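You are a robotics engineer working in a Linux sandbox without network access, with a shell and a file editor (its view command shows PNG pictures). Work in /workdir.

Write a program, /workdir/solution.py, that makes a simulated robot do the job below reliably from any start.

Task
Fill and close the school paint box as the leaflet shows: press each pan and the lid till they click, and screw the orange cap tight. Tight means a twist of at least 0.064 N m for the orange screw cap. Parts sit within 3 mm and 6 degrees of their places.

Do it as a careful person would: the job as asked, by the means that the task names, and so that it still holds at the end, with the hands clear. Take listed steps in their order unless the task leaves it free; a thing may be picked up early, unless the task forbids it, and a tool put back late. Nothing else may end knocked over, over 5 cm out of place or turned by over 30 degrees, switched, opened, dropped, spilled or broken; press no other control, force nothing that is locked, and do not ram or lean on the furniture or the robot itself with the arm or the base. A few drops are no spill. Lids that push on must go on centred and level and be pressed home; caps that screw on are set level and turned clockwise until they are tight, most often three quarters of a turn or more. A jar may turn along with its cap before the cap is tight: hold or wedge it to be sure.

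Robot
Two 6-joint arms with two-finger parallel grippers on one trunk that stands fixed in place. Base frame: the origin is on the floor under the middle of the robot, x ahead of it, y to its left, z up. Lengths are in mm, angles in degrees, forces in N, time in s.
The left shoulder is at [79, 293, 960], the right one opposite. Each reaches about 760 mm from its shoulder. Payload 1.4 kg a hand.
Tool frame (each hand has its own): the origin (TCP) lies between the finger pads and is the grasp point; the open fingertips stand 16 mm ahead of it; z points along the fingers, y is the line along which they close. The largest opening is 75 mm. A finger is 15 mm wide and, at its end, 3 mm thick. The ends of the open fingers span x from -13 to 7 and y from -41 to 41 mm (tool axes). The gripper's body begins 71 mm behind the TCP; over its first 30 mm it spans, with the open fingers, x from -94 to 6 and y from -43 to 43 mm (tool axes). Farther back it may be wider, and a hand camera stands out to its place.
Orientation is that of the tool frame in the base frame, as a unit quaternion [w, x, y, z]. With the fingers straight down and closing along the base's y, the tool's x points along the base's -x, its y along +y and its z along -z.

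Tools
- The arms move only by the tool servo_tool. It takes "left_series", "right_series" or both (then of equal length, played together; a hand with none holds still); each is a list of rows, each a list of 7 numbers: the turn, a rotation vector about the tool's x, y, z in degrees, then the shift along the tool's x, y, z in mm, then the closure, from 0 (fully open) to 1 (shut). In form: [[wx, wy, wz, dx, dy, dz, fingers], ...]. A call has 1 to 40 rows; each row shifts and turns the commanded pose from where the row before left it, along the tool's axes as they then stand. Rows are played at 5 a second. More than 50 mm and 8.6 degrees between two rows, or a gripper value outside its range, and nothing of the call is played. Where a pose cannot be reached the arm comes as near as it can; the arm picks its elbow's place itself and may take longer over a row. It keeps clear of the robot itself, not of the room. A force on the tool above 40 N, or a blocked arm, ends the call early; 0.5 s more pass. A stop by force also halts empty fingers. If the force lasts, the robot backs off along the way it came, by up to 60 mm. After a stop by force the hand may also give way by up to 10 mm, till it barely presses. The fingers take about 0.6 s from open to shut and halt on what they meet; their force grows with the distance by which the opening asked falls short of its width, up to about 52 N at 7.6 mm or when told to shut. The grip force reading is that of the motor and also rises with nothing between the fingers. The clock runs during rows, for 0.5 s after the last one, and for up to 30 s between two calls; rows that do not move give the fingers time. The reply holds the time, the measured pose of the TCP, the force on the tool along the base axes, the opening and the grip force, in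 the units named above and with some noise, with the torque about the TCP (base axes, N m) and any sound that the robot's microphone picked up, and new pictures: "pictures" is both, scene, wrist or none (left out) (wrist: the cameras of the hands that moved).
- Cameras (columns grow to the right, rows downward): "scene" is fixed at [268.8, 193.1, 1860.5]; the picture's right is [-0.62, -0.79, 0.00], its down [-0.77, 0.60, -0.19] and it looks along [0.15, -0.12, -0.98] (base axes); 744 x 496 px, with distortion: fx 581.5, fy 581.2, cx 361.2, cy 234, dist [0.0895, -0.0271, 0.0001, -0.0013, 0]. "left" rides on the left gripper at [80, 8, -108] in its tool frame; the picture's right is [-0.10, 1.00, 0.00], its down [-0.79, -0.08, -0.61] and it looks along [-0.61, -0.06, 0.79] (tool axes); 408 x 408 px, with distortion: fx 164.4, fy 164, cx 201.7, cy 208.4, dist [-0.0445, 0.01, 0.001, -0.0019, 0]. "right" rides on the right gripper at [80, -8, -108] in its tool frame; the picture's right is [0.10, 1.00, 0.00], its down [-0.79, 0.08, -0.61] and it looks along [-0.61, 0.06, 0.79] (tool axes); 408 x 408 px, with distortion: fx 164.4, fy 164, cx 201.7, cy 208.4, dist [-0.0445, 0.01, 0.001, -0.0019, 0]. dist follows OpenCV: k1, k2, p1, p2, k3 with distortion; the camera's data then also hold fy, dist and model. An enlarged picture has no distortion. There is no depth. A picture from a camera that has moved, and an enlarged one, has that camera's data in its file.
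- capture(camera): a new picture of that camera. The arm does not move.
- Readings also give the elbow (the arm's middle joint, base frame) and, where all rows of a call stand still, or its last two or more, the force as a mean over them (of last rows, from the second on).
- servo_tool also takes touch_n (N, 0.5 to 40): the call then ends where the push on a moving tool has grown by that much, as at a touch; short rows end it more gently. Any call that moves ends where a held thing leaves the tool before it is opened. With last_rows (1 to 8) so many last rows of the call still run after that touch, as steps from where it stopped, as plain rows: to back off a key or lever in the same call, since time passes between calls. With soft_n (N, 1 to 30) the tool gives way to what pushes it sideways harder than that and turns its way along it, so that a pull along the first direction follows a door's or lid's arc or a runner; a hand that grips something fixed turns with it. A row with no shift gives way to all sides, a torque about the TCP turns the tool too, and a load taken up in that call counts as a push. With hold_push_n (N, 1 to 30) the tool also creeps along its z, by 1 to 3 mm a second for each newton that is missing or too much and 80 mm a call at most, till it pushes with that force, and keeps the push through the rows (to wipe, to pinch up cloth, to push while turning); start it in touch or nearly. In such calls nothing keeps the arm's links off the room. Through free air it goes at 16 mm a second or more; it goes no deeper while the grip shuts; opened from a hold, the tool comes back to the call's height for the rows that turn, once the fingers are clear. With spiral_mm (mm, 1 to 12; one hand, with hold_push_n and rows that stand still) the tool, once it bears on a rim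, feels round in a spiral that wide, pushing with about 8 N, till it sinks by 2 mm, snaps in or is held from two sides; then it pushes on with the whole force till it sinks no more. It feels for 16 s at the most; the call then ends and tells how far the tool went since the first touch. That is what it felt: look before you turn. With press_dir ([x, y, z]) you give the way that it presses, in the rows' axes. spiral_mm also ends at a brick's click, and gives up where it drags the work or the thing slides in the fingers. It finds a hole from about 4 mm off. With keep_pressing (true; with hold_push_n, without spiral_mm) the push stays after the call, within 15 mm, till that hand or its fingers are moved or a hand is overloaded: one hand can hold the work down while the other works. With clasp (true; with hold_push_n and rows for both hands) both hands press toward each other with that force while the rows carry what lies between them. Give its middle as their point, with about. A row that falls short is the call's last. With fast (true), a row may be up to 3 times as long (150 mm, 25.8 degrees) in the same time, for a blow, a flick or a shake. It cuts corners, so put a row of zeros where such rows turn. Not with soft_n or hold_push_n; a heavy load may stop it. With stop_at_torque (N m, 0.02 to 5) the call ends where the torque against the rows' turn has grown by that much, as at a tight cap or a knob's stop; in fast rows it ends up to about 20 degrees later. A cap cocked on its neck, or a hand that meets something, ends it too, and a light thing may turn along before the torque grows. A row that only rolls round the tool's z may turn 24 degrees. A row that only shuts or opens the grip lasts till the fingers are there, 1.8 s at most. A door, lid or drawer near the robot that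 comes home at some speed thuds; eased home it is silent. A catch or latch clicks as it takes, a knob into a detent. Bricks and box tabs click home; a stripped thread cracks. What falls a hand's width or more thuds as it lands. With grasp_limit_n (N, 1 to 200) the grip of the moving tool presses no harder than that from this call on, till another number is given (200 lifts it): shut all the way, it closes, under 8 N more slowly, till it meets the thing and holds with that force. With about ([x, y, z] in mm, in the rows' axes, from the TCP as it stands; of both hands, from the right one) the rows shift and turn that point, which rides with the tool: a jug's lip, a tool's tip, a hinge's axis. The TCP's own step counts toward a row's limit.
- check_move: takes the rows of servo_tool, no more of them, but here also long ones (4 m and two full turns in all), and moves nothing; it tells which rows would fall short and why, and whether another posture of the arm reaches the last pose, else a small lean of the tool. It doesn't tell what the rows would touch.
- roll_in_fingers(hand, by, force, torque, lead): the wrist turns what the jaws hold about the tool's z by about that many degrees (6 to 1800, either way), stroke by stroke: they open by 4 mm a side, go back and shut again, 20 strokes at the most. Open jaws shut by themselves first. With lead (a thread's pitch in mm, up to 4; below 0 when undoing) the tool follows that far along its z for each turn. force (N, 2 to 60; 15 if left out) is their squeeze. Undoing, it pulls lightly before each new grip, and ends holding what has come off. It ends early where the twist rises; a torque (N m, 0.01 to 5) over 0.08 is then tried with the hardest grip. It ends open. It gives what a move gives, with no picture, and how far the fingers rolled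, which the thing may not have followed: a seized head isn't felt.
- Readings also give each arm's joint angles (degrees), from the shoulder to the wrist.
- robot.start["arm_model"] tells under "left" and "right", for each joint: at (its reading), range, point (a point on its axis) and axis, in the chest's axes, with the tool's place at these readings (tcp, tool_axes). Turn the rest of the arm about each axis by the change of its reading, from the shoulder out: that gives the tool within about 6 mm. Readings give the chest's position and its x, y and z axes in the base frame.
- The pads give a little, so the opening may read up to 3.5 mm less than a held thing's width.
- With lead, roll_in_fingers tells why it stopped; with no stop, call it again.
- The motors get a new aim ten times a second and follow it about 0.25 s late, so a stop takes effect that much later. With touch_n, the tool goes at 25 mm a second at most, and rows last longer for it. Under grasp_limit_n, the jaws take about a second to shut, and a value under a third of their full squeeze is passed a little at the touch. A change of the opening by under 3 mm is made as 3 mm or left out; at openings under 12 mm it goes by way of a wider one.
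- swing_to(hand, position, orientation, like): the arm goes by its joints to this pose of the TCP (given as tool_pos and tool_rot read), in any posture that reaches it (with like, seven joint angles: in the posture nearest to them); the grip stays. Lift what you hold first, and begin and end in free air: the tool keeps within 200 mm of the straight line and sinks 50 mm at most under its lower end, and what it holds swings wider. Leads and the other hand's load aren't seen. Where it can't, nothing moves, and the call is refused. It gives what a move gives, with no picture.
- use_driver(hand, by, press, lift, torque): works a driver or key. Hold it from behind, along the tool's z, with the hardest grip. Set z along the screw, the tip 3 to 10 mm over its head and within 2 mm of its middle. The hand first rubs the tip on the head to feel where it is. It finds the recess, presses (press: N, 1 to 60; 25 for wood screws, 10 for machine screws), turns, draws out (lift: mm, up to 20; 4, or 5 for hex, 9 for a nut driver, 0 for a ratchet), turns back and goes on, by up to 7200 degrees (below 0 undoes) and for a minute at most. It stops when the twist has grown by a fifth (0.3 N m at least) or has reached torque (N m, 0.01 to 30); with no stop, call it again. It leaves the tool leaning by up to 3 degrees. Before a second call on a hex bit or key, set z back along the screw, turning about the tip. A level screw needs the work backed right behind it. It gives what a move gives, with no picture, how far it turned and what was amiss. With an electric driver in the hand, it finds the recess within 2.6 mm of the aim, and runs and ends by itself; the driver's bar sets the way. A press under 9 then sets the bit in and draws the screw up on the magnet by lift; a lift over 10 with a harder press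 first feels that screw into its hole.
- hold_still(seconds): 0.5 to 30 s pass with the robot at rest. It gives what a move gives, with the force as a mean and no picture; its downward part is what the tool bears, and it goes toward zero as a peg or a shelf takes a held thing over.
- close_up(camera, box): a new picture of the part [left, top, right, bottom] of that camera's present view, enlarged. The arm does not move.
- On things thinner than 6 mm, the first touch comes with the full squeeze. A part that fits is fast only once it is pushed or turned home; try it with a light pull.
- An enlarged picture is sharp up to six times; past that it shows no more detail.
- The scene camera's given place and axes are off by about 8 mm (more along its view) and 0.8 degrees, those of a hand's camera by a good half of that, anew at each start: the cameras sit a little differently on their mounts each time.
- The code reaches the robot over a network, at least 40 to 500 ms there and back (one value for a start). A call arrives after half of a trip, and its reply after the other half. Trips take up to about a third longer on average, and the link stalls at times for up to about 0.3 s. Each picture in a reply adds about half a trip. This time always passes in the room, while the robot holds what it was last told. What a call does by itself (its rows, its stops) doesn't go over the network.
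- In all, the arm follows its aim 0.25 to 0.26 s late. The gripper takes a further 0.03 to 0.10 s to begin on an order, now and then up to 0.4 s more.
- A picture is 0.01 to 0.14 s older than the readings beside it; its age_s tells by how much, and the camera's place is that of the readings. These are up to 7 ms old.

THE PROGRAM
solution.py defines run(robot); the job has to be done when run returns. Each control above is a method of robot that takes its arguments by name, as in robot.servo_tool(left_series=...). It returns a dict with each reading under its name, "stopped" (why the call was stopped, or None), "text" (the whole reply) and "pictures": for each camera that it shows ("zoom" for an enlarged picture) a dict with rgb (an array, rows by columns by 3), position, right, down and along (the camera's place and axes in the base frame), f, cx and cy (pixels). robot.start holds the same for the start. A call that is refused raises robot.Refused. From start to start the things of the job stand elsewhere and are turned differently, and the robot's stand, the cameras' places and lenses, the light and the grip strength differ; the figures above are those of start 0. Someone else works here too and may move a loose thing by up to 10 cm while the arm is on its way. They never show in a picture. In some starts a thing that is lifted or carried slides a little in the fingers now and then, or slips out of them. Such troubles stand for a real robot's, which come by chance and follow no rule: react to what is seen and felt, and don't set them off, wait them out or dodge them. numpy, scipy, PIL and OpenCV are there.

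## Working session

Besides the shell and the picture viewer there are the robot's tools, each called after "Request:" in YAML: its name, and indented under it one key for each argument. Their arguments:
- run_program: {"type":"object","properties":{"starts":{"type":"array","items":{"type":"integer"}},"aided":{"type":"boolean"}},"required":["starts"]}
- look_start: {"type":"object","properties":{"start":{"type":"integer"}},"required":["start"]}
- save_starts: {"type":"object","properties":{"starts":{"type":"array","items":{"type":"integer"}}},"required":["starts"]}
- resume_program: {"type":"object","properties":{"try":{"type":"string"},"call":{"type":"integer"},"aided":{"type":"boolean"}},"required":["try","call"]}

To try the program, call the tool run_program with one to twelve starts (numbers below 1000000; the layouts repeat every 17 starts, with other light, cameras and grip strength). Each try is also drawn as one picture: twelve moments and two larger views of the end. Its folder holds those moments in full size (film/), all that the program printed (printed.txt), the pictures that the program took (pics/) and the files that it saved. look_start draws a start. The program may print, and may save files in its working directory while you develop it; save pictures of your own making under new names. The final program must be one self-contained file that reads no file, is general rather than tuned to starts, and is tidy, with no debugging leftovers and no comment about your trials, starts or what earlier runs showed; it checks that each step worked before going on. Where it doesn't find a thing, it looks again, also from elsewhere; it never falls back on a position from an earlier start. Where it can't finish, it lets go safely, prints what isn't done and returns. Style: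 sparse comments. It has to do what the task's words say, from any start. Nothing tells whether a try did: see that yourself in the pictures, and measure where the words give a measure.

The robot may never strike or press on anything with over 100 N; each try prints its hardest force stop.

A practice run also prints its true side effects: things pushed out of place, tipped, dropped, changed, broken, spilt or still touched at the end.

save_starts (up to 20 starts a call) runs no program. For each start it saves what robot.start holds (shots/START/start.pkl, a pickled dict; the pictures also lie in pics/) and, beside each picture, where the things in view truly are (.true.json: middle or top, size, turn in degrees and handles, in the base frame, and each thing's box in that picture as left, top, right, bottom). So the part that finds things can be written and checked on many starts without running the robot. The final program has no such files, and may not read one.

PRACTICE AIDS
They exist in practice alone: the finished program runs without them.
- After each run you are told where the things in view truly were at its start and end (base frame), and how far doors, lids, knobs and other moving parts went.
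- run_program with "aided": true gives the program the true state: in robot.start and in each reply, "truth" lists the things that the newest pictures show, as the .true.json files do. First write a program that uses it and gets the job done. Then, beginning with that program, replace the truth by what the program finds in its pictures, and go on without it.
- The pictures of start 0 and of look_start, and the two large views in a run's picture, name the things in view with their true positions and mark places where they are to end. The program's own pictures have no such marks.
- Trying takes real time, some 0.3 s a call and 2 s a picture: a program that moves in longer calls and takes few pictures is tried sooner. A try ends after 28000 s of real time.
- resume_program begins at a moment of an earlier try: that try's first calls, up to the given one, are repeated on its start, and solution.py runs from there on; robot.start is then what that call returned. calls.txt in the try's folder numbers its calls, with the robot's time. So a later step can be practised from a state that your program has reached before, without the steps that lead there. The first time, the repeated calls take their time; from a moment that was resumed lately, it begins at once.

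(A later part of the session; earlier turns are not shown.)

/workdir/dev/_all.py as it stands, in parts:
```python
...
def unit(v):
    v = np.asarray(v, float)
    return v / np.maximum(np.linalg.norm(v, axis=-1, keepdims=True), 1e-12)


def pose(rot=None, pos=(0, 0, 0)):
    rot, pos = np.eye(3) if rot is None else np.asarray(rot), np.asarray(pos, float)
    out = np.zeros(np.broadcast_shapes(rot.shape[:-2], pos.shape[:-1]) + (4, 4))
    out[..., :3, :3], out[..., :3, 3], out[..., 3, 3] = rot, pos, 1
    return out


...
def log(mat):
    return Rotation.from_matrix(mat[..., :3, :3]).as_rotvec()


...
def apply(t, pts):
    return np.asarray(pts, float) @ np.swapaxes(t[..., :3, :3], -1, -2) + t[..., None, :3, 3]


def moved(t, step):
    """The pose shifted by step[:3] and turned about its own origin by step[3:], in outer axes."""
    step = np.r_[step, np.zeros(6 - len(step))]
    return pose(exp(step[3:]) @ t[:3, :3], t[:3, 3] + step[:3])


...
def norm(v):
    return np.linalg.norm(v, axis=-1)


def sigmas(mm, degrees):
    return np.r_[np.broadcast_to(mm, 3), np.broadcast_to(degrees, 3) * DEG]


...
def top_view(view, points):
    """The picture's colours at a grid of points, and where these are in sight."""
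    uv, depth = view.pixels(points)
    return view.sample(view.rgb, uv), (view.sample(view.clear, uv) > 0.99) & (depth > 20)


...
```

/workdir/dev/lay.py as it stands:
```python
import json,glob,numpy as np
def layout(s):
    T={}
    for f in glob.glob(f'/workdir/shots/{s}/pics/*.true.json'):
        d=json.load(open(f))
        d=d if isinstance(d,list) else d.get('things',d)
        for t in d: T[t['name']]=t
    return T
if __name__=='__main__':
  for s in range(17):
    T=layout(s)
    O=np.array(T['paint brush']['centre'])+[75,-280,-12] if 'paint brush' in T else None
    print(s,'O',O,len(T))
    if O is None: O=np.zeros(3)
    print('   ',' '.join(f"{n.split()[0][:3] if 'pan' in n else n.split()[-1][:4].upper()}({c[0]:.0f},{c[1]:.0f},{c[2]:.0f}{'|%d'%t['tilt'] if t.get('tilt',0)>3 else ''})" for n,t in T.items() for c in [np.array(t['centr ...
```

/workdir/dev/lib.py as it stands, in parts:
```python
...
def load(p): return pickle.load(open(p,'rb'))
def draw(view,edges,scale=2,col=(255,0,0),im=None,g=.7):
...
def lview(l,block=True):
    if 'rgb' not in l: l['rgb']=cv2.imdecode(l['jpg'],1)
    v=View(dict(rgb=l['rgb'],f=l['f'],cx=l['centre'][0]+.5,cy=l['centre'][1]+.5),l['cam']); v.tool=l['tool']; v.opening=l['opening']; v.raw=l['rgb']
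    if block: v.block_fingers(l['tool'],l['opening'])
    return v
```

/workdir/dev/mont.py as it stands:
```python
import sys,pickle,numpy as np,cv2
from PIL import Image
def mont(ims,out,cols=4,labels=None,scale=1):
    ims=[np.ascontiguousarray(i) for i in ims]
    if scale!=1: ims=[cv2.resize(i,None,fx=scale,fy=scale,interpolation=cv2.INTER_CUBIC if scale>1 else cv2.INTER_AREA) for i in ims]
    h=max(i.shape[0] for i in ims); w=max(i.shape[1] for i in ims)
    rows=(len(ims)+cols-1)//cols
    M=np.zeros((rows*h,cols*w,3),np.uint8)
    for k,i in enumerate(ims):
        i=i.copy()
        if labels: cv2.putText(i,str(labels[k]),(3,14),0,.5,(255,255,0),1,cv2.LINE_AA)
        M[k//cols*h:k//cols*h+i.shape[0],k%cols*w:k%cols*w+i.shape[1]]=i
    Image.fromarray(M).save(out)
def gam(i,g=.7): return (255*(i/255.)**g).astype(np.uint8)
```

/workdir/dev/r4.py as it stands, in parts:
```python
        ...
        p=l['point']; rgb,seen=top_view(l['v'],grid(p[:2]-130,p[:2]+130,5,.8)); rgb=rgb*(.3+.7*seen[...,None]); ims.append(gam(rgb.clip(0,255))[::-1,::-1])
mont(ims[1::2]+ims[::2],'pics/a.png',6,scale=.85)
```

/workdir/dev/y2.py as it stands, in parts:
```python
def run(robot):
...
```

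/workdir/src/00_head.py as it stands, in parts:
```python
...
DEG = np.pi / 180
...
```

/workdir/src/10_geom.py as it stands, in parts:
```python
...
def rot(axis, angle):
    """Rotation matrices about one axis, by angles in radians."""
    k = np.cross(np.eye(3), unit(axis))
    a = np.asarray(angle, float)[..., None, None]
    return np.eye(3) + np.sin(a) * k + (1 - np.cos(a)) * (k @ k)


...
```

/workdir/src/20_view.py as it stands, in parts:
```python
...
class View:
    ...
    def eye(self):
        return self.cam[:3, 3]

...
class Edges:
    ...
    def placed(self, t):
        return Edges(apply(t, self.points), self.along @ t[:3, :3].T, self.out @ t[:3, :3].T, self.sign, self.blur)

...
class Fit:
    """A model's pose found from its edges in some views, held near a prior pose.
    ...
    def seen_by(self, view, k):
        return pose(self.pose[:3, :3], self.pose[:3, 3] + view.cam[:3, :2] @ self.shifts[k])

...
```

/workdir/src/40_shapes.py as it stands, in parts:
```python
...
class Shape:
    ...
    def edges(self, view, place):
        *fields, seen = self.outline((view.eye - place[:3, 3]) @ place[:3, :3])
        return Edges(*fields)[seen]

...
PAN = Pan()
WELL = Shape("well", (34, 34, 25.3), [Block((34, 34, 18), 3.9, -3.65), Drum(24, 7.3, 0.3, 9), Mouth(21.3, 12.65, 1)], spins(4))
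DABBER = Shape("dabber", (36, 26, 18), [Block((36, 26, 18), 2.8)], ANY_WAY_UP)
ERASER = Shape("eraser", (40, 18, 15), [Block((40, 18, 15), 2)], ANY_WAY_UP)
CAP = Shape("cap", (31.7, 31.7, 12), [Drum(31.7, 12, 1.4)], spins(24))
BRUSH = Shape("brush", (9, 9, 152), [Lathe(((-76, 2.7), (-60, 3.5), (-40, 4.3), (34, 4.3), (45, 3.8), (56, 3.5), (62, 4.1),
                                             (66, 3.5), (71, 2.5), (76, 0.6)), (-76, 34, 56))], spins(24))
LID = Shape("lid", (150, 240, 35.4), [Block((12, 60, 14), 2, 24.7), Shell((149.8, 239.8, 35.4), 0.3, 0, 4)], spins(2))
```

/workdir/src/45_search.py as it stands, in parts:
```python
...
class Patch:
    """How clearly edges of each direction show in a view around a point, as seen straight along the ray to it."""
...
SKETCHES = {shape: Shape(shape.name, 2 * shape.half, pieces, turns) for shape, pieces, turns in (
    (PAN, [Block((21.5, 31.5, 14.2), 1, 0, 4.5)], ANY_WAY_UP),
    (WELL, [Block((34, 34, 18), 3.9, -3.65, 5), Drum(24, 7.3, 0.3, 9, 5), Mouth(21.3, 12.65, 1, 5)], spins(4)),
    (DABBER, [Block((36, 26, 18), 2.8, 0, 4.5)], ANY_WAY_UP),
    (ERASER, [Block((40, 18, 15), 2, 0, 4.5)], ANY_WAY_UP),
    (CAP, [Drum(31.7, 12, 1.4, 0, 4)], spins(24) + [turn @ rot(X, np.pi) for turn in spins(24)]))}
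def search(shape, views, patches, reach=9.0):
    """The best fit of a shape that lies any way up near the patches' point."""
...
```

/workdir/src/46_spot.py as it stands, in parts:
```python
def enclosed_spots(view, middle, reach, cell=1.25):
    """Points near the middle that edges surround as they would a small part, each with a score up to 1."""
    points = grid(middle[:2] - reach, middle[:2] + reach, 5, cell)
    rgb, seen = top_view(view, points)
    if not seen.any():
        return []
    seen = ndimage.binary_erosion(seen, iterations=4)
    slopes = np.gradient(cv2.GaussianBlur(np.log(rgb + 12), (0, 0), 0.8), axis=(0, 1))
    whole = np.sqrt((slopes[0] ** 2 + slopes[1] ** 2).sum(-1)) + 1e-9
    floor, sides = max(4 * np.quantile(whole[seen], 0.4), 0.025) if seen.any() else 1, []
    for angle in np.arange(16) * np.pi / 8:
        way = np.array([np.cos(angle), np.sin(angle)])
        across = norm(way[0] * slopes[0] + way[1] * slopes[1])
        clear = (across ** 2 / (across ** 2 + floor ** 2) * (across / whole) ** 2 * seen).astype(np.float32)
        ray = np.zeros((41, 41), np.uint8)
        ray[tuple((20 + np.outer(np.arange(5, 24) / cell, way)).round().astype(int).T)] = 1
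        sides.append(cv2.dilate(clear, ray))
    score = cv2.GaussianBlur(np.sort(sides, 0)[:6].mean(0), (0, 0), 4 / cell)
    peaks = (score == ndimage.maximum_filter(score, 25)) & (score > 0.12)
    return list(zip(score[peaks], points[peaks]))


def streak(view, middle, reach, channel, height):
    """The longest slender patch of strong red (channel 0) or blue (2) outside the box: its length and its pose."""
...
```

Request:
run_program:
  starts: [0,1,2,3,4,7,10,11,12]

```text
start 0: the program ran to its end; ended at 254 s after 150 calls; force stops 0; side effects: none; picture: runs/020_start0/film.png
truly, at the start (base frame, mm): paint brush middle [500.0, 370.0, 764.0], turned -90.0 degrees; yellow dabber middle [498.0, 531.0, 753.0], turned 6.0 degrees; green eraser middle [430.0, 461.0, 759.0], turned 41.0 degrees; square water well middle [433.0, 316.0, 764.0], turned 68.0 degrees; white paint pan middle [392.0, -104.0, 747.0], turned 85.0 degrees; yellow paint pan middle [427.0, -224.0, 759.0], turned -144.0 degrees; orange paint pan middle [610.0, -287.0, 759.0], turned 130.0 degrees; red paint pan middle [669.0, -146.0, 759.0], turned -32.0 degrees; pink paint pan middle [513.0, -235.0, 759.0], turned -23.0 degrees; purple paint pan middle [559.0, -308.0, 759.0], turned 111.0 degrees; blue paint pan middle [392.0, -311.0, 747.0], turned -42.0 degrees; teal paint pan middle [678.0, -258.0, 759.0], turned 148.0 degrees; green paint pan middle [524.0, -110.0, 759.0], turned 35.0 degrees; brown paint pan middle [608.0, -107.0, 759.0], turned 25.0 degrees; grey paint pan middle [393.0, -156.0, 751.0], turned 162.0 degrees; black paint pan middle [575.0, -202.0, 759.0], turned 94.0 degrees
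truly, at the end (base frame, mm): paint brush middle [500.0, 370.0, 764.0], turned -90.0 degrees; yellow dabber middle [498.0, 531.0, 753.0], turned 6.0 degrees; green eraser middle [430.0, 461.0, 759.0], turned 41.0 degrees; square water well middle [433.0, 316.0, 764.0], turned 68.0 degrees; white paint pan middle [392.0, -104.0, 747.0], turned 85.0 degrees; yellow paint pan middle [427.0, -224.0, 759.0], turned -144.0 degrees; orange paint pan middle [610.0, -287.0, 759.0], turned 130.0 degrees; red paint pan middle [669.0, -146.0, 759.0], turned -32.0 degrees; pink paint pan middle [513.0, -235.0, 759.0], turned -23.0 degrees; purple paint pan middle [559.0, -308.0, 759.0], turned 111.0 degrees; blue paint pan middle [392.0, -311.0, 747.0], turned -42.0 degrees; teal paint pan middle [678.0, -258.0, 759.0], turned 148.0 degrees; green paint pan middle [524.0, -110.0, 759.0], turned 35.0 degrees; brown paint pan middle [608.0, -107.0, 759.0], turned 25.0 degrees; grey paint pan middle [393.0, -156.0, 751.0], turned 162.0 degrees; black paint pan middle [575.0, -202.0, 759.0], turned 94.0 degrees
  ret = umr_sum(arr, axis, dtype, out, keepdims, where=where)

start 1: the program ran to its end; ended at 285 s after 150 calls; force stops 0; side effects: none; picture: runs/020_start1/film.png
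truly, at the start (base frame, mm): paint brush middle [451.0, 420.0, 764.0], turned -90.0 degrees; yellow dabber middle [399.0, 570.0, 755.0], turned -172.0 degrees; green eraser middle [375.0, 137.0, 759.0], turned -165.0 degrees; square water well middle [390.0, 407.0, 764.0], turned -165.0 degrees; white paint pan middle [491.0, -272.0, 759.0], turned 150.0 degrees; yellow paint pan middle [435.0, -44.0, 759.0], turned 104.0 degrees; orange paint pan middle [595.0, -109.0, 759.0], turned -90.0 degrees; red paint pan middle [581.0, -269.0, 759.0], turned -2.0 degrees; pink paint pan middle [627.0, -270.0, 759.0], turned -171.0 degrees; purple paint pan middle [347.0, -155.0, 747.0], turned -12.0 degrees; blue paint pan middle [443.0, -126.0, 759.0], turned -170.0 degrees; teal paint pan middle [497.0, -68.0, 759.0], turned -66.0 degrees; green paint pan middle [347.0, -257.0, 751.0], turned 151.0 degrees; brown paint pan middle [550.0, -57.0, 759.0], turned 127.0 degrees; grey paint pan middle [540.0, -178.0, 759.0], turned 114.0 degrees; black paint pan middle [341.0, -81.0, 747.0], turned -149.0 degrees
truly, at the end (base frame, mm): paint brush middle [451.0, 420.0, 764.0], turned -90.0 degrees; yellow dabber middle [399.0, 570.0, 755.0], turned -172.0 degrees; green eraser middle [375.0, 137.0, 759.0], turned -165.0 degrees; square water well middle [390.0, 407.0, 764.0], turned -165.0 degrees; white paint pan middle [491.0, -272.0, 759.0], turned 150.0 degrees; yellow paint pan middle [435.0, -44.0, 759.0], turned 104.0 degrees; orange paint pan middle [595.0, -109.0, 759.0], turned -90.0 degrees; red paint pan middle [581.0, -269.0, 759.0], turned -2.0 degrees; pink paint pan middle [627.0, -270.0, 759.0], turned -171.0 degrees; purple paint pan middle [347.0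, -155.0, 747.0], turned -12.0 degrees; blue paint pan middle [443.0, -126.0, 759.0], turned -170.0 degrees; teal paint pan middle [497.0, -68.0, 759.0], turned -66.0 degrees; green paint pan middle [347.0, -257.0, 751.0], turned 151.0 degrees; brown paint pan middle [550.0, -57.0, 759.0], turned 127.0 degrees; grey paint pan middle [540.0, -178.0, 759.0], turned 114.0 degrees; black paint pan middle [341.0, -81.0, 747.0], turned -149.0 degrees
  ret = umr_sum(arr, axis, dtype, out, keepdims, where=where)

start 2: the program ran to its end; ended at 205 s after 150 calls; force stops 0; side effects: none; picture: runs/020_start2/film.png
truly, at the start (base frame, mm): paint brush middle [501.0, 320.0, 764.0], turned -90.0 degrees; yellow dabber middle [499.0, 447.0, 761.0], turned 114.0 degrees; green eraser middle [424.0, 358.0, 759.0], turned 86.0 degrees; square water well middle [444.0, 259.0, 764.0], turned -54.0 degrees; white paint pan middle [565.0, -373.0, 759.0], turned -141.0 degrees; yellow paint pan middle [671.0, -213.0, 759.0], turned -154.0 degrees; orange paint pan middle [649.0, -387.0, 754.0], turned 2.0 degrees; red paint pan middle [648.0, -145.0, 759.0], turned -33.0 degrees; pink paint pan middle [670.0, -323.0, 759.0], turned -52.0 degrees; purple paint pan middle [438.0, -254.0, 759.0], turned -29.0 degrees; blue paint pan middle [441.0, -172.0, 759.0], turned -18.0 degrees; teal paint pan middle [579.0, -294.0, 759.0], turned 16.0 degrees; green paint pan middle [391.0, -308.0, 747.0], turned -121.0 degrees; brown paint pan middle [506.0, -224.0, 759.0], turned -131.0 degrees; grey paint pan middle [388.0, -211.0, 747.0], turned 32.0 degrees; black paint pan middle [449.0, -382.0, 756.0], turned -42.0 degrees
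truly, at the end (base frame, mm): paint brush middle [501.0, 320.0, 764.0], turned -90.0 degrees; yellow dabber middle [499.0, 447.0, 761.0], turned 114.0 degrees; green eraser middle [424.0, 358.0, 759.0], turned 86.0 degrees; square water well middle [444.0, 259.0, 764.0], turned -54.0 degrees; white paint pan middle [565.0, -373.0, 759.0], turned -141.0 degrees; yellow paint pan middle [671.0, -213.0, 759.0], turned -154.0 degrees; orange paint pan middle [649.0, -387.0, 754.0], turned 2.0 degrees; red paint pan middle [648.0, -145.0, 759.0], turned -33.0 degrees; pink paint pan middle [670.0, -323.0, 759.0], turned -52.0 degrees; purple paint pan middle [438.0, -254.0, 759.0], turned -29.0 degrees; blue paint pan middle [441.0, -172.0, 759.0], turned -18.0 degrees; teal paint pan middle [579.0, -294.0, 759.0], turned 16.0 degrees; green paint pan middle [391.0, -308.0, 747.0], turned -121.0 degrees; brown paint pan middle [506.0, -224.0, 759.0], turned -131.0 degrees; grey paint pan middle [388.0, -211.0, 747.0], turned 32.0 degrees; black paint pan middle [449.0, -382.0, 756.0], turned -42.0 degrees
  ret = umr_sum(arr, axis, dtype, out, keepdims, where=where)

start 3: the program ran to its end; ended at 274 s after 150 calls; force stops 0; side effects: none; picture: runs/020_start3/film.png
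truly, at the start (base frame, mm): paint brush middle [501.0, 270.0, 764.0], turned -90.0 degrees; yellow dabber middle [402.0, 292.0, 754.0], turned 103.0 degrees; green eraser middle [483.0, 423.0, 754.0], turned 96.0 degrees; square water well middle [696.0, 47.0, 764.0], turned -44.0 degrees; white paint pan middle [582.0, -188.0, 759.0], turned -104.0 degrees; yellow paint pan middle [559.0, -279.0, 759.0], turned -170.0 degrees; orange paint pan middle [643.0, -386.0, 759.0], turned -88.0 degrees; red paint pan middle [429.0, -197.0, 759.0], turned 27.0 degrees; pink paint pan middle [399.0, -323.0, 747.0], turned -151.0 degrees; purple paint pan middle [630.0, -214.0, 759.0], turned -34.0 degrees; blue paint pan middle [630.0, -285.0, 759.0], turned 158.0 degrees; teal paint pan middle [681.0, -312.0, 759.0], turned -117.0 degrees; green paint pan middle [476.0, -227.0, 759.0], turned -96.0 degrees; brown paint pan middle [519.0, -266.0, 759.0], turned 7.0 degrees; grey paint pan middle [423.0, -376.0, 759.0], turned -166.0 degrees; black paint pan middle [525.0, -189.0, 759.0], turned -91.0 degrees
truly, at the end (base frame, mm): paint brush middle [501.0, 270.0, 764.0], turned -90.0 degrees; yellow dabber middle [402.0, 292.0, 754.0], turned 103.0 degrees; green eraser middle [483.0, 423.0, 754.0], turned 96.0 degrees; square water well middle [696.0, 47.0, 764.0], turned -44.0 degrees; white paint pan middle [582.0, -188.0, 759.0], turned -104.0 degrees; yellow paint pan middle [559.0, -279.0, 759.0], turned -170.0 degrees; orange paint pan middle [643.0, -386.0, 759.0], turned -88.0 degrees; red paint pan middle [429.0, -197.0, 759.0], turned 27.0 degrees; pink paint pan middle [399.0, -323.0, 747.0], turned -151.0 degrees; purple paint pan middle [630.0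, -214.0, 759.0], turned -34.0 degrees; blue paint pan middle [630.0, -285.0, 759.0], turned 158.0 degrees; teal paint pan middle [681.0, -312.0, 759.0], turned -117.0 degrees; green paint pan middle [476.0, -227.0, 759.0], turned -96.0 degrees; brown paint pan middle [519.0, -266.0, 759.0], turned 7.0 degrees; grey paint pan middle [423.0, -376.0, 759.0], turned -166.0 degrees; black paint pan middle [525.0, -189.0, 759.0], turned -91.0 degrees
  ret = umr_sum(arr, axis, dtype, out, keepdims, where=where)

start 4: the program ran to its end; ended at 244 s after 150 calls; force stops 0; side effects: none; picture: runs/020_start4/film.png
truly, at the start (base frame, mm): paint brush middle [401.0, 270.0, 764.0], turned -90.0 degrees; yellow dabber middle [397.0, 429.0, 753.0], turned 159.0 degrees; green eraser middle [463.0, 205.0, 759.0], turned 124.0 degrees; square water well middle [259.0, 213.0, 752.0], turned 169.0 degrees; white paint pan middle [331.0, -279.0, 759.0], turned -14.0 degrees; yellow paint pan middle [377.0, -282.0, 759.0], turned 40.0 degrees; orange paint pan middle [487.0, -336.0, 759.0], turned 138.0 degrees; red paint pan middle [511.0, -268.0, 759.0], turned 135.0 degrees; pink paint pan middle [288.0, -410.0, 747.0], turned 122.0 degrees; purple paint pan middle [366.0, -189.0, 759.0], turned -70.0 degrees; blue paint pan middle [489.0, -203.0, 759.0], turned 13.0 degrees; teal paint pan middle [468.0, -423.0, 759.0], turned 149.0 degrees; green paint pan middle [312.0, -363.0, 756.0], turned 101.0 degrees; brown paint pan middle [561.0, -424.0, 759.0], turned 75.0 degrees; grey paint pan middle [421.0, -202.0, 759.0], turned 12.0 degrees; black paint pan middle [303.0, -192.0, 747.0], turned 162.0 degrees
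truly, at the end (base frame, mm): paint brush middle [401.0, 270.0, 764.0], turned -90.0 degrees; yellow dabber middle [397.0, 429.0, 753.0], turned 159.0 degrees; green eraser middle [463.0, 205.0, 759.0], turned 124.0 degrees; square water well middle [259.0, 213.0, 752.0], turned 169.0 degrees; white paint pan middle [331.0, -279.0, 759.0], turned -14.0 degrees; yellow paint pan middle [377.0, -282.0, 759.0], turned 40.0 degrees; orange paint pan middle [487.0, -336.0, 759.0], turned 138.0 degrees; red paint pan middle [511.0, -268.0, 759.0], turned 135.0 degrees; pink paint pan middle [288.0, -410.0, 747.0], turned 122.0 degrees; purple paint pan middle [366.0, -189.0, 759.0], turned -70.0 degrees; blue paint pan middle [489.0, -203.0, 759.0], turned 13.0 degrees; teal paint pan middle [468.0, -423.0, 759.0], turned 149.0 degrees; green paint pan middle [312.0, -363.0, 756.0], turned 101.0 degrees; brown paint pan middle [561.0, -424.0, 759.0], turned 75.0 degrees; grey paint pan middle [421.0, -202.0, 759.0], turned 12.0 degrees; black paint pan middle [303.0, -192.0, 747.0], turned 162.0 degrees
  ret = umr_sum(arr, axis, dtype, out, keepdims, where=where)

start 7: the program ran to its end; ended at 229 s after 150 calls; force stops 0; side effects: none; picture: runs/020_start7/film.png
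truly, at the start (base frame, mm): paint brush middle [450.0, 370.0, 764.0], turned -90.0 degrees; yellow dabber middle [532.0, 274.0, 761.0], turned -117.0 degrees; green eraser middle [391.0, 500.0, 759.0], turned -128.0 degrees; square water well middle [350.0, 266.0, 758.0], turned -166.0 degrees; white paint pan middle [397.0, -348.0, 751.0], turned 41.0 degrees; yellow paint pan middle [462.0, -272.0, 759.0], turned 178.0 degrees; orange paint pan middle [388.0, -120.0, 759.0], turned 100.0 degrees; red paint pan middle [546.0, -108.0, 759.0], turned 151.0 degrees; pink paint pan middle [483.0, -214.0, 759.0], turned -147.0 degrees; purple paint pan middle [594.0, -209.0, 759.0], turned -84.0 degrees; blue paint pan middle [466.0, -125.0, 759.0], turned -108.0 degrees; teal paint pan middle [564.0, -255.0, 759.0], turned -122.0 degrees; green paint pan middle [542.0, -200.0, 759.0], turned 62.0 degrees; brown paint pan middle [510.0, -308.0, 759.0], turned 109.0 degrees; grey paint pan middle [374.0, -210.0, 759.0], turned 47.0 degrees; black paint pan middle [340.0, -264.0, 747.0], turned 33.0 degrees
truly, at the end (base frame, mm): paint brush middle [450.0, 370.0, 764.0], turned -90.0 degrees; yellow dabber middle [532.0, 274.0, 761.0], turned -117.0 degrees; green eraser middle [391.0, 500.0, 759.0], turned -128.0 degrees; square water well middle [350.0, 266.0, 758.0], turned -166.0 degrees; white paint pan middle [397.0, -348.0, 751.0], turned 41.0 degrees; yellow paint pan middle [462.0, -272.0, 759.0], turned 178.0 degrees; orange paint pan middle [388.0, -120.0, 759.0], turned 100.0 degrees; red paint pan middle [546.0, -108.0, 759.0], turned 151.0 degrees; pink paint pan middle [483.0, -214.0, 759.0], turned -147.0 degrees; purple paint pan middle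 [594.0, -209.0, 759.0], turned -84.0 degrees; blue paint pan middle [466.0, -125.0, 759.0], turned -108.0 degrees; teal paint pan middle [564.0, -255.0, 759.0], turned -122.0 degrees; green paint pan middle [542.0, -200.0, 759.0], turned 62.0 degrees; brown paint pan middle [510.0, -308.0, 759.0], turned 109.0 degrees; grey paint pan middle [374.0, -210.0, 759.0], turned 47.0 degrees; black paint pan middle [340.0, -264.0, 747.0], turned 33.0 degrees
  ret = umr_sum(arr, axis, dtype, out, keepdims, where=where)

start 10: the program ran to its end; ended at 251 s after 151 calls; force stops 0; side effects: none; picture: runs/020_start10/film.png
truly, at the start (base frame, mm): paint brush middle [451.0, 420.0, 764.0], turned -90.0 degrees; yellow dabber middle [362.0, 543.0, 758.0], turned 168.0 degrees; green eraser middle [365.0, 409.0, 758.0], turned 151.0 degrees; square water well middle [388.0, 119.0, 764.0], turned -129.0 degrees; white paint pan middle [498.0, -270.0, 759.0], turned 94.0 degrees; yellow paint pan middle [559.0, -135.0, 759.0], turned -111.0 degrees; orange paint pan middle [631.0, -55.0, 759.0], turned 60.0 degrees; red paint pan middle [347.0, -156.0, 747.0], turned 95.0 degrees; pink paint pan middle [590.0, -260.0, 759.0], turned 93.0 degrees; purple paint pan middle [602.0, -177.0, 759.0], turned 91.0 degrees; blue paint pan middle [348.0, -35.0, 747.0], turned -131.0 degrees; teal paint pan middle [556.0, -190.0, 759.0], turned 17.0 degrees; green paint pan middle [458.0, -39.0, 759.0], turned -41.0 degrees; brown paint pan middle [528.0, -60.0, 759.0], turned 54.0 degrees; grey paint pan middle [477.0, -196.0, 759.0], turned 57.0 degrees; black paint pan middle [371.0, -218.0, 759.0], turned 151.0 degrees
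truly, at the end (base frame, mm): paint brush middle [451.0, 420.0, 764.0], turned -90.0 degrees; yellow dabber middle [362.0, 543.0, 758.0], turned 168.0 degrees; green eraser middle [365.0, 409.0, 758.0], turned 151.0 degrees; square water well middle [388.0, 119.0, 764.0], turned -129.0 degrees; white paint pan middle [498.0, -270.0, 759.0], turned 94.0 degrees; yellow paint pan middle [559.0, -135.0, 759.0], turned -111.0 degrees; orange paint pan middle [631.0, -55.0, 759.0], turned 60.0 degrees; red paint pan middle [347.0, -156.0, 747.0], turned 95.0 degrees; pink paint pan middle [590.0, -260.0, 759.0], turned 93.0 degrees; purple paint pan middle [602.0, -177.0, 759.0], turned 91.0 degrees; blue paint pan middle [348.0, -35.0, 747.0], turned -131.0 degrees; teal paint pan middle [556.0, -190.0, 759.0], turned 17.0 degrees; green paint pan middle [458.0, -39.0, 759.0], turned -41.0 degrees; brown paint pan middle [528.0, -60.0, 759.0], turned 54.0 degrees; grey paint pan middle [477.0, -196.0, 759.0], turned 57.0 degrees; black paint pan middle [371.0, -218.0, 759.0], turned 151.0 degrees
  ret = umr_sum(arr, axis, dtype, out, keepdims, where=where)

start 11: the program ran to its end; ended at 231 s after 150 calls; force stops 0; side effects: none; picture: runs/020_start11/film.png
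truly, at the start (base frame, mm): paint brush middle [500.0, 370.0, 764.0], turned -90.0 degrees; yellow dabber middle [411.0, 444.0, 758.0], turned -16.0 degrees; green eraser middle [426.0, 326.0, 759.0], turned -139.0 degrees; square water well middle [471.0, 257.0, 764.0], turned -72.0 degrees; white paint pan middle [669.0, -365.0, 747.0], turned -91.0 degrees; yellow paint pan middle [508.0, -217.0, 759.0], turned -42.0 degrees; orange paint pan middle [508.0, -292.0, 759.0], turned 4.0 degrees; red paint pan middle [410.0, -154.0, 754.0], turned 90.0 degrees; pink paint pan middle [652.0, -228.0, 759.0], turned 76.0 degrees; purple paint pan middle [506.0, -122.0, 759.0], turned 2.0 degrees; blue paint pan middle [557.0, -102.0, 759.0], turned 92.0 degrees; teal paint pan middle [398.0, -307.0, 751.0], turned 135.0 degrees; green paint pan middle [394.0, -103.0, 747.0], turned -97.0 degrees; brown paint pan middle [602.0, -140.0, 759.0], turned -177.0 degrees; grey paint pan middle [586.0, -240.0, 759.0], turned 62.0 degrees; black paint pan middle [427.0, -232.0, 759.0], turned 135.0 degrees
truly, at the end (base frame, mm): paint brush middle [500.0, 370.0, 764.0], turned -90.0 degrees; yellow dabber middle [411.0, 444.0, 758.0], turned -16.0 degrees; green eraser middle [426.0, 326.0, 759.0], turned -139.0 degrees; square water well middle [471.0, 257.0, 764.0], turned -72.0 degrees; white paint pan middle [669.0, -365.0, 747.0], turned -91.0 degrees; yellow paint pan middle [508.0, -217.0, 759.0], turned -42.0 degrees; orange paint pan middle [508.0, -292.0, 759.0], turned 4.0 degrees; red paint pan middle [410.0, -154.0, 754.0], turned 90.0 degrees; pink paint pan middle [652.0, -228.0, 759.0], turned 76.0 degrees; purple paint pan middle [506.0, -122.0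, 759.0], turned 2.0 degrees; blue paint pan middle [557.0, -102.0, 759.0], turned 92.0 degrees; teal paint pan middle [398.0, -307.0, 751.0], turned 135.0 degrees; green paint pan middle [394.0, -103.0, 747.0], turned -97.0 degrees; brown paint pan middle [602.0, -140.0, 759.0], turned -177.0 degrees; grey paint pan middle [586.0, -240.0, 759.0], turned 62.0 degrees; black paint pan middle [427.0, -232.0, 759.0], turned 135.0 degrees
  ret = umr_sum(arr, axis, dtype, out, keepdims, where=where)

start 12: the program ran to its end; ended at 226 s after 150 calls; force stops 0; side effects: none; picture: runs/020_start12/film.png
truly, at the start (base frame, mm): paint brush middle [500.0, 370.0, 764.0], turned -90.0 degrees; yellow dabber middle [483.0, 525.0, 755.0], turned 109.0 degrees; green eraser middle [449.0, 440.0, 759.0], turned 68.0 degrees; square water well middle [353.0, 21.0, 757.0], turned -25.0 degrees; white paint pan middle [651.0, -183.0, 759.0], turned 86.0 degrees; yellow paint pan middle [387.0, -288.0, 747.0], turned -123.0 degrees; orange paint pan middle [458.0, -85.0, 759.0], turned 105.0 degrees; red paint pan middle [390.0, -91.0, 747.0], turned 0.0 degrees; pink paint pan middle [498.0, -230.0, 759.0], turned -38.0 degrees; purple paint pan middle [557.0, -180.0, 759.0], turned -153.0 degrees; blue paint pan middle [533.0, -115.0, 759.0], turned 4.0 degrees; teal paint pan middle [594.0, -293.0, 759.0], turned -26.0 degrees; green paint pan middle [431.0, -226.0, 759.0], turned 180.0 degrees; brown paint pan middle [622.0, -114.0, 759.0], turned -123.0 degrees; grey paint pan middle [482.0, -171.0, 759.0], turned 29.0 degrees; black paint pan middle [664.0, -282.0, 759.0], turned -31.0 degrees
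truly, at the end (base frame, mm): paint brush middle [500.0, 370.0, 764.0], turned -90.0 degrees; yellow dabber middle [483.0, 525.0, 755.0], turned 109.0 degrees; green eraser middle [449.0, 440.0, 759.0], turned 68.0 degrees; square water well middle [353.0, 21.0, 757.0], turned -25.0 degrees; white paint pan middle [651.0, -183.0, 759.0], turned 86.0 degrees; yellow paint pan middle [387.0, -288.0, 747.0], turned -123.0 degrees; orange paint pan middle [458.0, -85.0, 759.0], turned 105.0 degrees; red paint pan middle [390.0, -91.0, 747.0], turned 0.0 degrees; pink paint pan middle [498.0, -230.0, 759.0], turned -38.0 degrees; purple paint pan middle [557.0, -180.0, 759.0], turned -153.0 degrees; blue paint pan middle [533.0, -115.0, 759.0], turned 4.0 degrees; teal paint pan middle [594.0, -293.0, 759.0], turned -26.0 degrees; green paint pan middle [431.0, -226.0, 759.0], turned 180.0 degrees; brown paint pan middle [622.0, -114.0, 759.0], turned -123.0 degrees; grey paint pan middle [482.0, -171.0, 759.0], turned 29.0 degrees; black paint pan middle [664.0, -282.0, 759.0], turned -31.0 degrees
  ret = umr_sum(arr, axis, dtype, out, keepdims, where=where)
```

```bash
cd /workdir && sed -i 's/sides.append(cv2.dilate(clear, ray))/sides.append(cv2.dilate(clear, ray, borderValue=0))/' src/46_spot.py && cat > dev/r6.py <<'E'
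from lib import *
from lay import layout
from multiprocessing import Pool
cv2.setNumThreads(1)
def groups(run):
    L=load(run+'/log.pkl'); s=int(run.split('start')[-1]); T=layout(s); O=np.array(T['paint brush']['centre'])+[75,-280,-12]; G={}
    for l in L:
        if 'spot' in l:
            v=lview(l); v.cam=l['final']; G.setdefault(l['n'],[l['spot'],[]])[1].append(v)
    out=[]
    for n,(p,vs) in G.items():
        d,name=min((norm((np.array(t['centre'])-O-p)[:2]),n) for n,t in T.items() if 'brush' not in n)
        out.append((s,name if d<20 else '?',p,vs,dict(T[name],c=np.array(T[name]['centre'])-O) if d<20 else None))
    return out
def work(run):
    R=[]
    for s,name,p,vs,t in groups(run):
        P=[Patch(v,p) for v in vs]; F={}
        for sh in SKETCHES:
            if sh is PAN or sh.name in name or (name=='?' and sh is CAP) or (sh is WELL and name[:4] in('whit','grey')) or (sh is DABBER and 'yell' in name) or (sh is ERASER and 'green' in name) or (sh is CAP and 'orange' in name):
                t0=time.time(); f=search(sh,vs,P); F[sh.name]=(f.merit,f.share,f.pose,time.time()-t0,f.shifts)
        R.append((s,name,p,t,F))
    return R
if __name__=='__main__':
    with Pool(2) as pool: R=sum(pool.map(work,sorted(glob.glob('runs/020_*'))),[])
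    pickle.dump(R,open('dev/r6.pkl','wb')); E=[]
    for s,name,p,t,F in R:
        o=sorted(F,key=lambda k:-F[k][0]); m,sh,T,dt,_=F[o[0]]; tilt=np.arccos(T[2,2])/DEG
        if o[0] in('dabber','eraser','cap'): tilt=min(tilt,180-tilt)
        ok=t is not None and o[0] in name and abs(tilt-t['tilt'])<7 and sh>.75 and (len(o)<2 or F[o[1]][1]<sh-.15) and norm(T[:3,3]-t['c'])<7
        if t: E.append(T[:3,3]-t['c'])
        if not ok: print(s,name[:12],p[:2].round(),t and t['tilt'],'->',[(k,round(F[k][0]),round(F[k][1],2)) for k in o],round(tilt),(T[:3,3]-(t['c'] if t else 0)).round())
    print(np.median(E,0),np.std(E,0),np.mean([f[3] for r in R for f in r[4].values()]))
E
time OMP_NUM_THREADS=1 python dev/r6.py
```

```text
0 ? [-115.  141.] None -> [('cap', 58, 0.96), ('pan', -8, 0.33)] 0 [-116.  139.    6.]
0 square water [-144.  226.] 0 -> [('well', 96, 0.86), ('pan', 34, 0.71)] 0 [-2. -1.  3.]
0 ? [-70. 244.] None -> [('cap', 2, 0.42), ('pan', -14, 0.31)] 88 [-72. 243.  16.]
0 ? [-75. 320.] None -> [('cap', 8, 0.47), ('pan', -8, 0.34)] 88 [-70. 326.  -9.]
1 ? [-171.  -69.] None -> [('cap', 49, 0.91), ('pan', -12, 0.27)] 22 [-173.  -70.   -0.]
1 ? [-70. 244.] None -> [('cap', 8, 0.48), ('pan', -3, 0.38)] 90 [-74. 248.   7.]
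1 ? [-75. 322.] None -> [('cap', 5, 0.45), ('pan', -6, 0.36)] 87 [-73. 331.   0.]
10 ? [-35. 210.] None -> [('cap', 55, 0.94), ('pan', -11, 0.3)] 1 [-34. 211.   6.]
10 ? [-75. 321.] None -> [('cap', 8, 0.47), ('pan', -6, 0.37)] 89 [-73. 324.   6.]
10 ? [ 69. 426.] None -> [('cap', 0, 0.4), ('pan', -9, 0.32)] 57 [ 67. 423.  13.]
11 ? [-145.   48.] None -> [('cap', 57, 0.95), ('pan', -10, 0.31)] 0 [-145.   47.    6.]
11 ? [ 50. 262.] None -> [('pan', 0, 0.4), ('cap', -2, 0.38)] 102 [ 46. 265.   9.]
11 ? [-75. 330.] None -> [('pan', 14, 0.5), ('cap', 13, 0.53)] 90 [-73. 327.  -1.]
12 square water [-218.  -56.] 137 -> [('well', -2, 0.39), ('pan', -12, 0.31)] 135 [-1.  5.  3.]
12 ? [-146.  274.] None -> [('cap', 51, 0.9), ('pan', -14, 0.29)] 2 [-146.  272.    7.]
12 ? [-76. 320.] None -> [('pan', -1, 0.39), ('cap', -4, 0.36)] 73 [-76. 319.   8.]
12 ? [ 74. 410.] None -> [('cap', -11, 0.29), ('pan', -23, 0.23)] 50 [ 69. 400.  15.]
2 ? [-134.  -49.] None -> [('cap', 56, 0.95), ('pan', -3, 0.38)] 0 [-134.  -50.    6.]
2 square water [-131.  219.] 0 -> [('well', 105, 0.86), ('pan', 33, 0.72)] 0 [ 0. -1.  3.]
2 ? [-75. 321.] None -> [('cap', 11, 0.5), ('pan', 0, 0.4)] 88 [-75. 318.  11.]
2 ? [-149.  339.] None -> [('pan', 2, 0.42), ('cap', 1, 0.41)] 153 [-149.  330.    1.]
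3 square water [129.  46.] 0 -> [('well', 69, 0.67), ('pan', -2, 0.39)] 1 [-0. -0.  1.]
3 ? [-138.   59.] None -> [('cap', 55, 0.96), ('pan', -6, 0.34)] 0 [-138.   59.    6.]
3 ? [-76. 322.] None -> [('cap', 2, 0.42), ('pan', -4, 0.37)] 90 [-71. 322.  -6.]
3 ? [ 11. 425.] None -> [('cap', 0, 0.4), ('pan', -3, 0.38)] 86 [ 17. 420.  15.]
3 green eraser [-95. 434.] 19 -> [('eraser', 44, 0.75), ('pan', -3, 0.37)] 19 [1. 2. 2.]
4 white paint  [-145. -272.] 0 -> [('pan', 56, 0.98), ('well', 10, 0.48)] 179 [ 0. -2.  0.]
4 ? [-128.  -66.] None -> [('cap', 49, 0.89), ('pan', -12, 0.3)] 0 [-126.  -66.    5.]
4 ? [-212.  246.] None -> [('cap', 7, 0.47), ('pan', 4, 0.43)] 90 [-212.  248.   -3.]
4 ? [-75. 322.] None -> [('cap', 3, 0.43), ('pan', -10, 0.33)] 77 [-75. 321.  12.]
7 white paint  [-128. -431.] 90 -> [('pan', 39, 0.69), ('well', -4, 0.37)] 92 [-1. -1.  0.]
7 ? [129. -28.] None -> [('cap', 26, 0.66), ('pan', 6, 0.44)] 39 [129. -29.   3.]
7 ? [-74. 222.] None -> [('cap', -3, 0.37), ('pan', -19, 0.26)] 89 [-74. 233.  -2.]
7 ? [-75. 325.] None -> [('cap', 1, 0.41), ('pan', -7, 0.35)] 88 [-73. 324.   6.]
[-0.3  -0.38  1.68] [1.   1.01 0.76] 0.49455271918198157
real	1m13.838s
user	2m6.029s
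sys	0m2.825s
```

```bash
cd /workdir && cat > dev/r7.py <<'E'
from r6 import *
R=load('dev/r6.pkl'); ims=[]; lab=[]
want=[tuple(a.split(':')) for a in sys.argv[1:]]
SH={s.name:s for s in SKETCHES}
for s,key in want:
    for (s_,name,p,vs,t),r in zip(groups(f'runs/020_start{s}'),[r for r in R if r[0]==int(s)]):
        F=r[4]; k=max(F,key=lambda k:F[k][0])
        if key in name or (key=='cap' and k=='cap' and F[k][1]>.6):
            for v,sh in zip(vs,F[k][4]):
                T=moved(F[k][2],v.cam[:3,:2]@sh); ims.append(cv2.resize(draw(v,SH[k].edges(v,T).placed(T),1),(300,300))); lab.append(f'{s} {k} {F[k][1]:.2f}')
mont(ims,'pics/a.png',6,lab)
E
python dev/r7.py 12:well 7:cap 7:white 3:well 4:well 1:cap 4:white 11:white 3:eraser
```

```text
(no output)
```

View /workdir/pics/a.png

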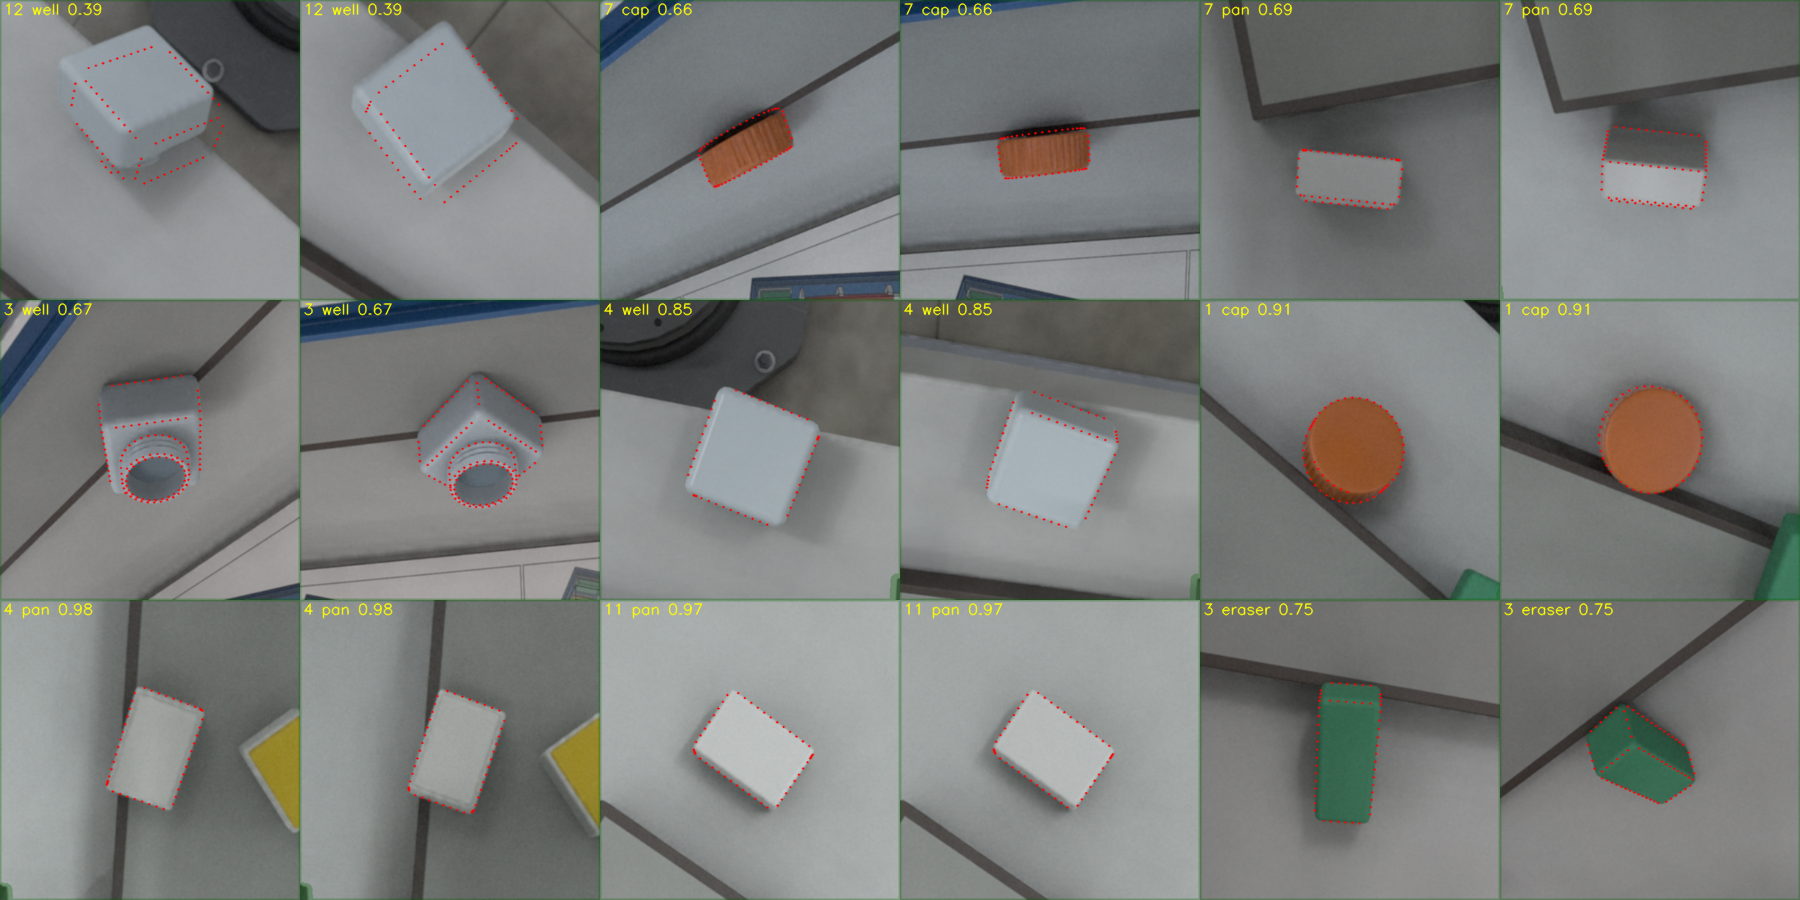

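```bash
cd /workdir && cat >> src/46_spot.py <<'E'


def cake_line(view, place):
    """How deep the dark line is that a cake on this pan's top would draw inside the rim, as a share of the brightness."""
    depths = []
    for out, along in ((X, Y), (-X, Y), (Y, X), (-Y, X)):
        points = 6 * Z + np.linspace(-0.7, 0.7, 40)[:, None] * along * PAN.half + out * PAN.half
        rgb, seen = top_view(view, apply(place, points + np.arange(-4.5, 0.1, 0.15)[:, None, None] * out))
        if seen.all():
            level = rgb.mean((1, 2))
            brim = np.minimum(np.maximum.accumulate(level), np.maximum.accumulate(level[::-1])[::-1])
            depths.append((brim - level).max() / level.max())
    return max(depths, default=0.0)
E
cat > dev/r8.py <<'E'
from r6 import *
R=load('dev/r6.pkl')
for run in sorted(glob.glob('runs/020_*')):
    s=int(run.split('start')[-1])
    for (s_,name,p,vs,t),r in zip(groups(run),[r for r in R if r[0]==s]):
        if 'white' in name:
            T=r[4]['pan'][2]; out=[]
            for fl in (np.eye(3),rot(X,np.pi)):
                f=Fit(PAN.edges,vs,T@pose(fl),sigmas(5,10),(2.5,1.5,1,.7),slack=1.5,shifts=r[4]['pan'][4])
                out.append((round(f.merit),[(round(np.arccos(unit(v.eye-p)@f.pose[:3,2])/DEG),round(float(cake_line(v,f.seen_by(v,k))),3)) for k,v in enumerate(vs)]))
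            print(s,t['tilt'],out,[round(v.grain,1) for v in vs],[round(norm(v.eye-p)) for v in vs])
E
python dev/r8.py
```

```text
0 0 [(66, [(5, 0.081), (10, 0.081)]), (53, [(175, 0.082), (171, 0.081)])] [1.0, 0.9] [229, 231]
1 0 [(66, [(6, 0.094), (9, 0.042)]), (57, [(174, 0.096), (171, 0.039)])] [0.5, 0.5] [229, 232]
10 0 [(65, [(5, 0.075), (9, 0.061)]), (57, [(175, 0.072), (171, 0.029)])] [0.8, 0.8] [232, 233]
11 180 [(53, [(171, 0.004), (171, 0.007)]), (39, [(9, 0.004), (9, 0.004)])] [1.2, 1.2] [234, 234]
12 0 [(68, [(9, 0.044), (50, 0.17)]), (62, [(170, 0.047), (131, 0.007)])] [1.0, 1.0] [233, 177]
2 0 [(62, [(3, 0.055), (35, 0.161)]), (60, [(178, 0.023), (144, 0.01)])] [1.3, 1.2] [241, 240]
3 0 [(73, [(7, 0.138), (8, 0.069)]), (57, [(173, 0.146), (172, 0.07)])] [1.2, 1.2] [230, 230]
4 0 [(56, [(173, 0.057), (171, 0.024)]), (42, [(6, 0.055), (9, 0.023)])] [1.3, 1.3] [242, 243]
7 90 [(41, [(90, 0.007), (120, 0.001)]), (24, [(92, 0.007), (62, 0.006)])] [1.0, 1.0] [233, 231]
```

```bash
cd /workdir && cat >> src/46_spot.py <<'E'


# For the two long parts: the colour channel and height of their streak, and their likely poses in its frame.
STREAKS = {BRUSH: (0, 14.0, [pose(rot(Y, way * np.pi / 2), (21 * way, 0, -2)) for way in (1, -1)]),
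           LID: (2, 45.0, [pose(rot(Z, np.pi / 2) @ rot(X, lean * DEG), (0, 0, -28)) for lean in (0, -3, 3)])}


def fit_long(shape, views, point):
    channel, height, poses = STREAKS[shape]
    places = [streak(view, point, 110, channel, height)[1] for view in views]
    fits = [Fit(shape.edges, views, place @ way, sigmas(8, 4), (10, 8, 6, 4, 3, 2, 1.2), slack=1.5)
            for place in places if place is not None for way in poses]
    return max(fits, key=lambda fit: fit.merit, default=None)
E
cat > dev/r9.py <<'E'
from lib import *
ims=[];lab=[]
for run in sorted(glob.glob('runs/020_*')):
    L=load(run+'/log.pkl')
    for sh in (BRUSH,LID):
        ls=[l for l in L if l.get('long')==sh.name]; vs=[lview(l) for l in ls]
        for v,l in zip(vs,ls): v.cam=l['final']
        t=time.time(); f=fit_long(sh,vs,ls[0]['P'][:3,3]); T=f.pose
        print(run[-7:],sh.name,round(f.share,2),f.count,T[:3,3].round(1),(T[:3,2] if sh is BRUSH else log(T)/DEG).round(2),round(time.time()-t,1))
        if sh is LID:
            v=vs[0]; T=f.seen_by(v,0); ims.append(cv2.resize(draw(v,sh.edges(v,T).placed(T),1),(340,340))); lab.append(run[-7:])
mont(ims,'pics/a.png',5,lab)
E
python dev/r9.py
```

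```text
_start0 brush 0.92 262 [-75.1 279.5  14.8] [-0.  1.  0.] 0.2
_start0 lid 0.79 537 [ 42.4 284.7  20.1] [   0.17   -0.08 -179.98] 0.4
_start1 brush 0.86 262 [-74.5 278.8  14.1] [0.   1.   0.01] 0.2
_start1 lid 0.7 531 [ 41.2 282.7  19.3] [  0.59  -0.33 179.98] 0.4
start10 brush 0.92 262 [-74.5 280.6  13.2] [-0.    1.    0.01] 0.2
start10 lid 0.2 510 [ 178.6 -213.4   13. ] [  4.29  -4.63 170.95] 0.2
start11 brush 0.93 262 [-75.8 281.2  13.3] [-0.    1.    0.02] 0.2
start11 lid 0.86 490 [ 40.3 285.2  18.5] [   0.23    0.47 -179.85] 0.3
start12 brush 0.86 262 [-75.1 280.4  14.1] [ 0.  1. -0.] 0.2
start12 lid 0.72 565 [ 65.1 376.   15.4] [  -5.76   -4.08 -177.41] 0.4
_start2 brush 0.93 262 [-74.  280.4  13.3] [-0.    1.    0.04] 0.1
_start2 lid 0.88 570 [ 81.7 368.2  21.1] [  3.71   5.13 150.99] 0.3
_start3 brush 0.91 262 [-74.6 280.6  14.1] [ 0.  1. -0.] 0.2
_start3 lid 0.73 564 [ 56.8 304.3  19.1] [  0.35   0.09 169.43] 0.3
_start4 brush 0.92 262 [-74.  280.9  13.5] [-0.  1.  0.] 0.2
_start4 lid 0.76 526 [ 89.8 358.4  16.9] [ -4.48  -0.27 -85.8 ] 0.4
_start7 brush 0.88 262 [-74.6 280.2  14.1] [0.   1.   0.01] 0.2
_start7 lid 0.73 463 [ 80.  366.5  16.8] [ -4.7   -0.6  -96.08] 0.3
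```

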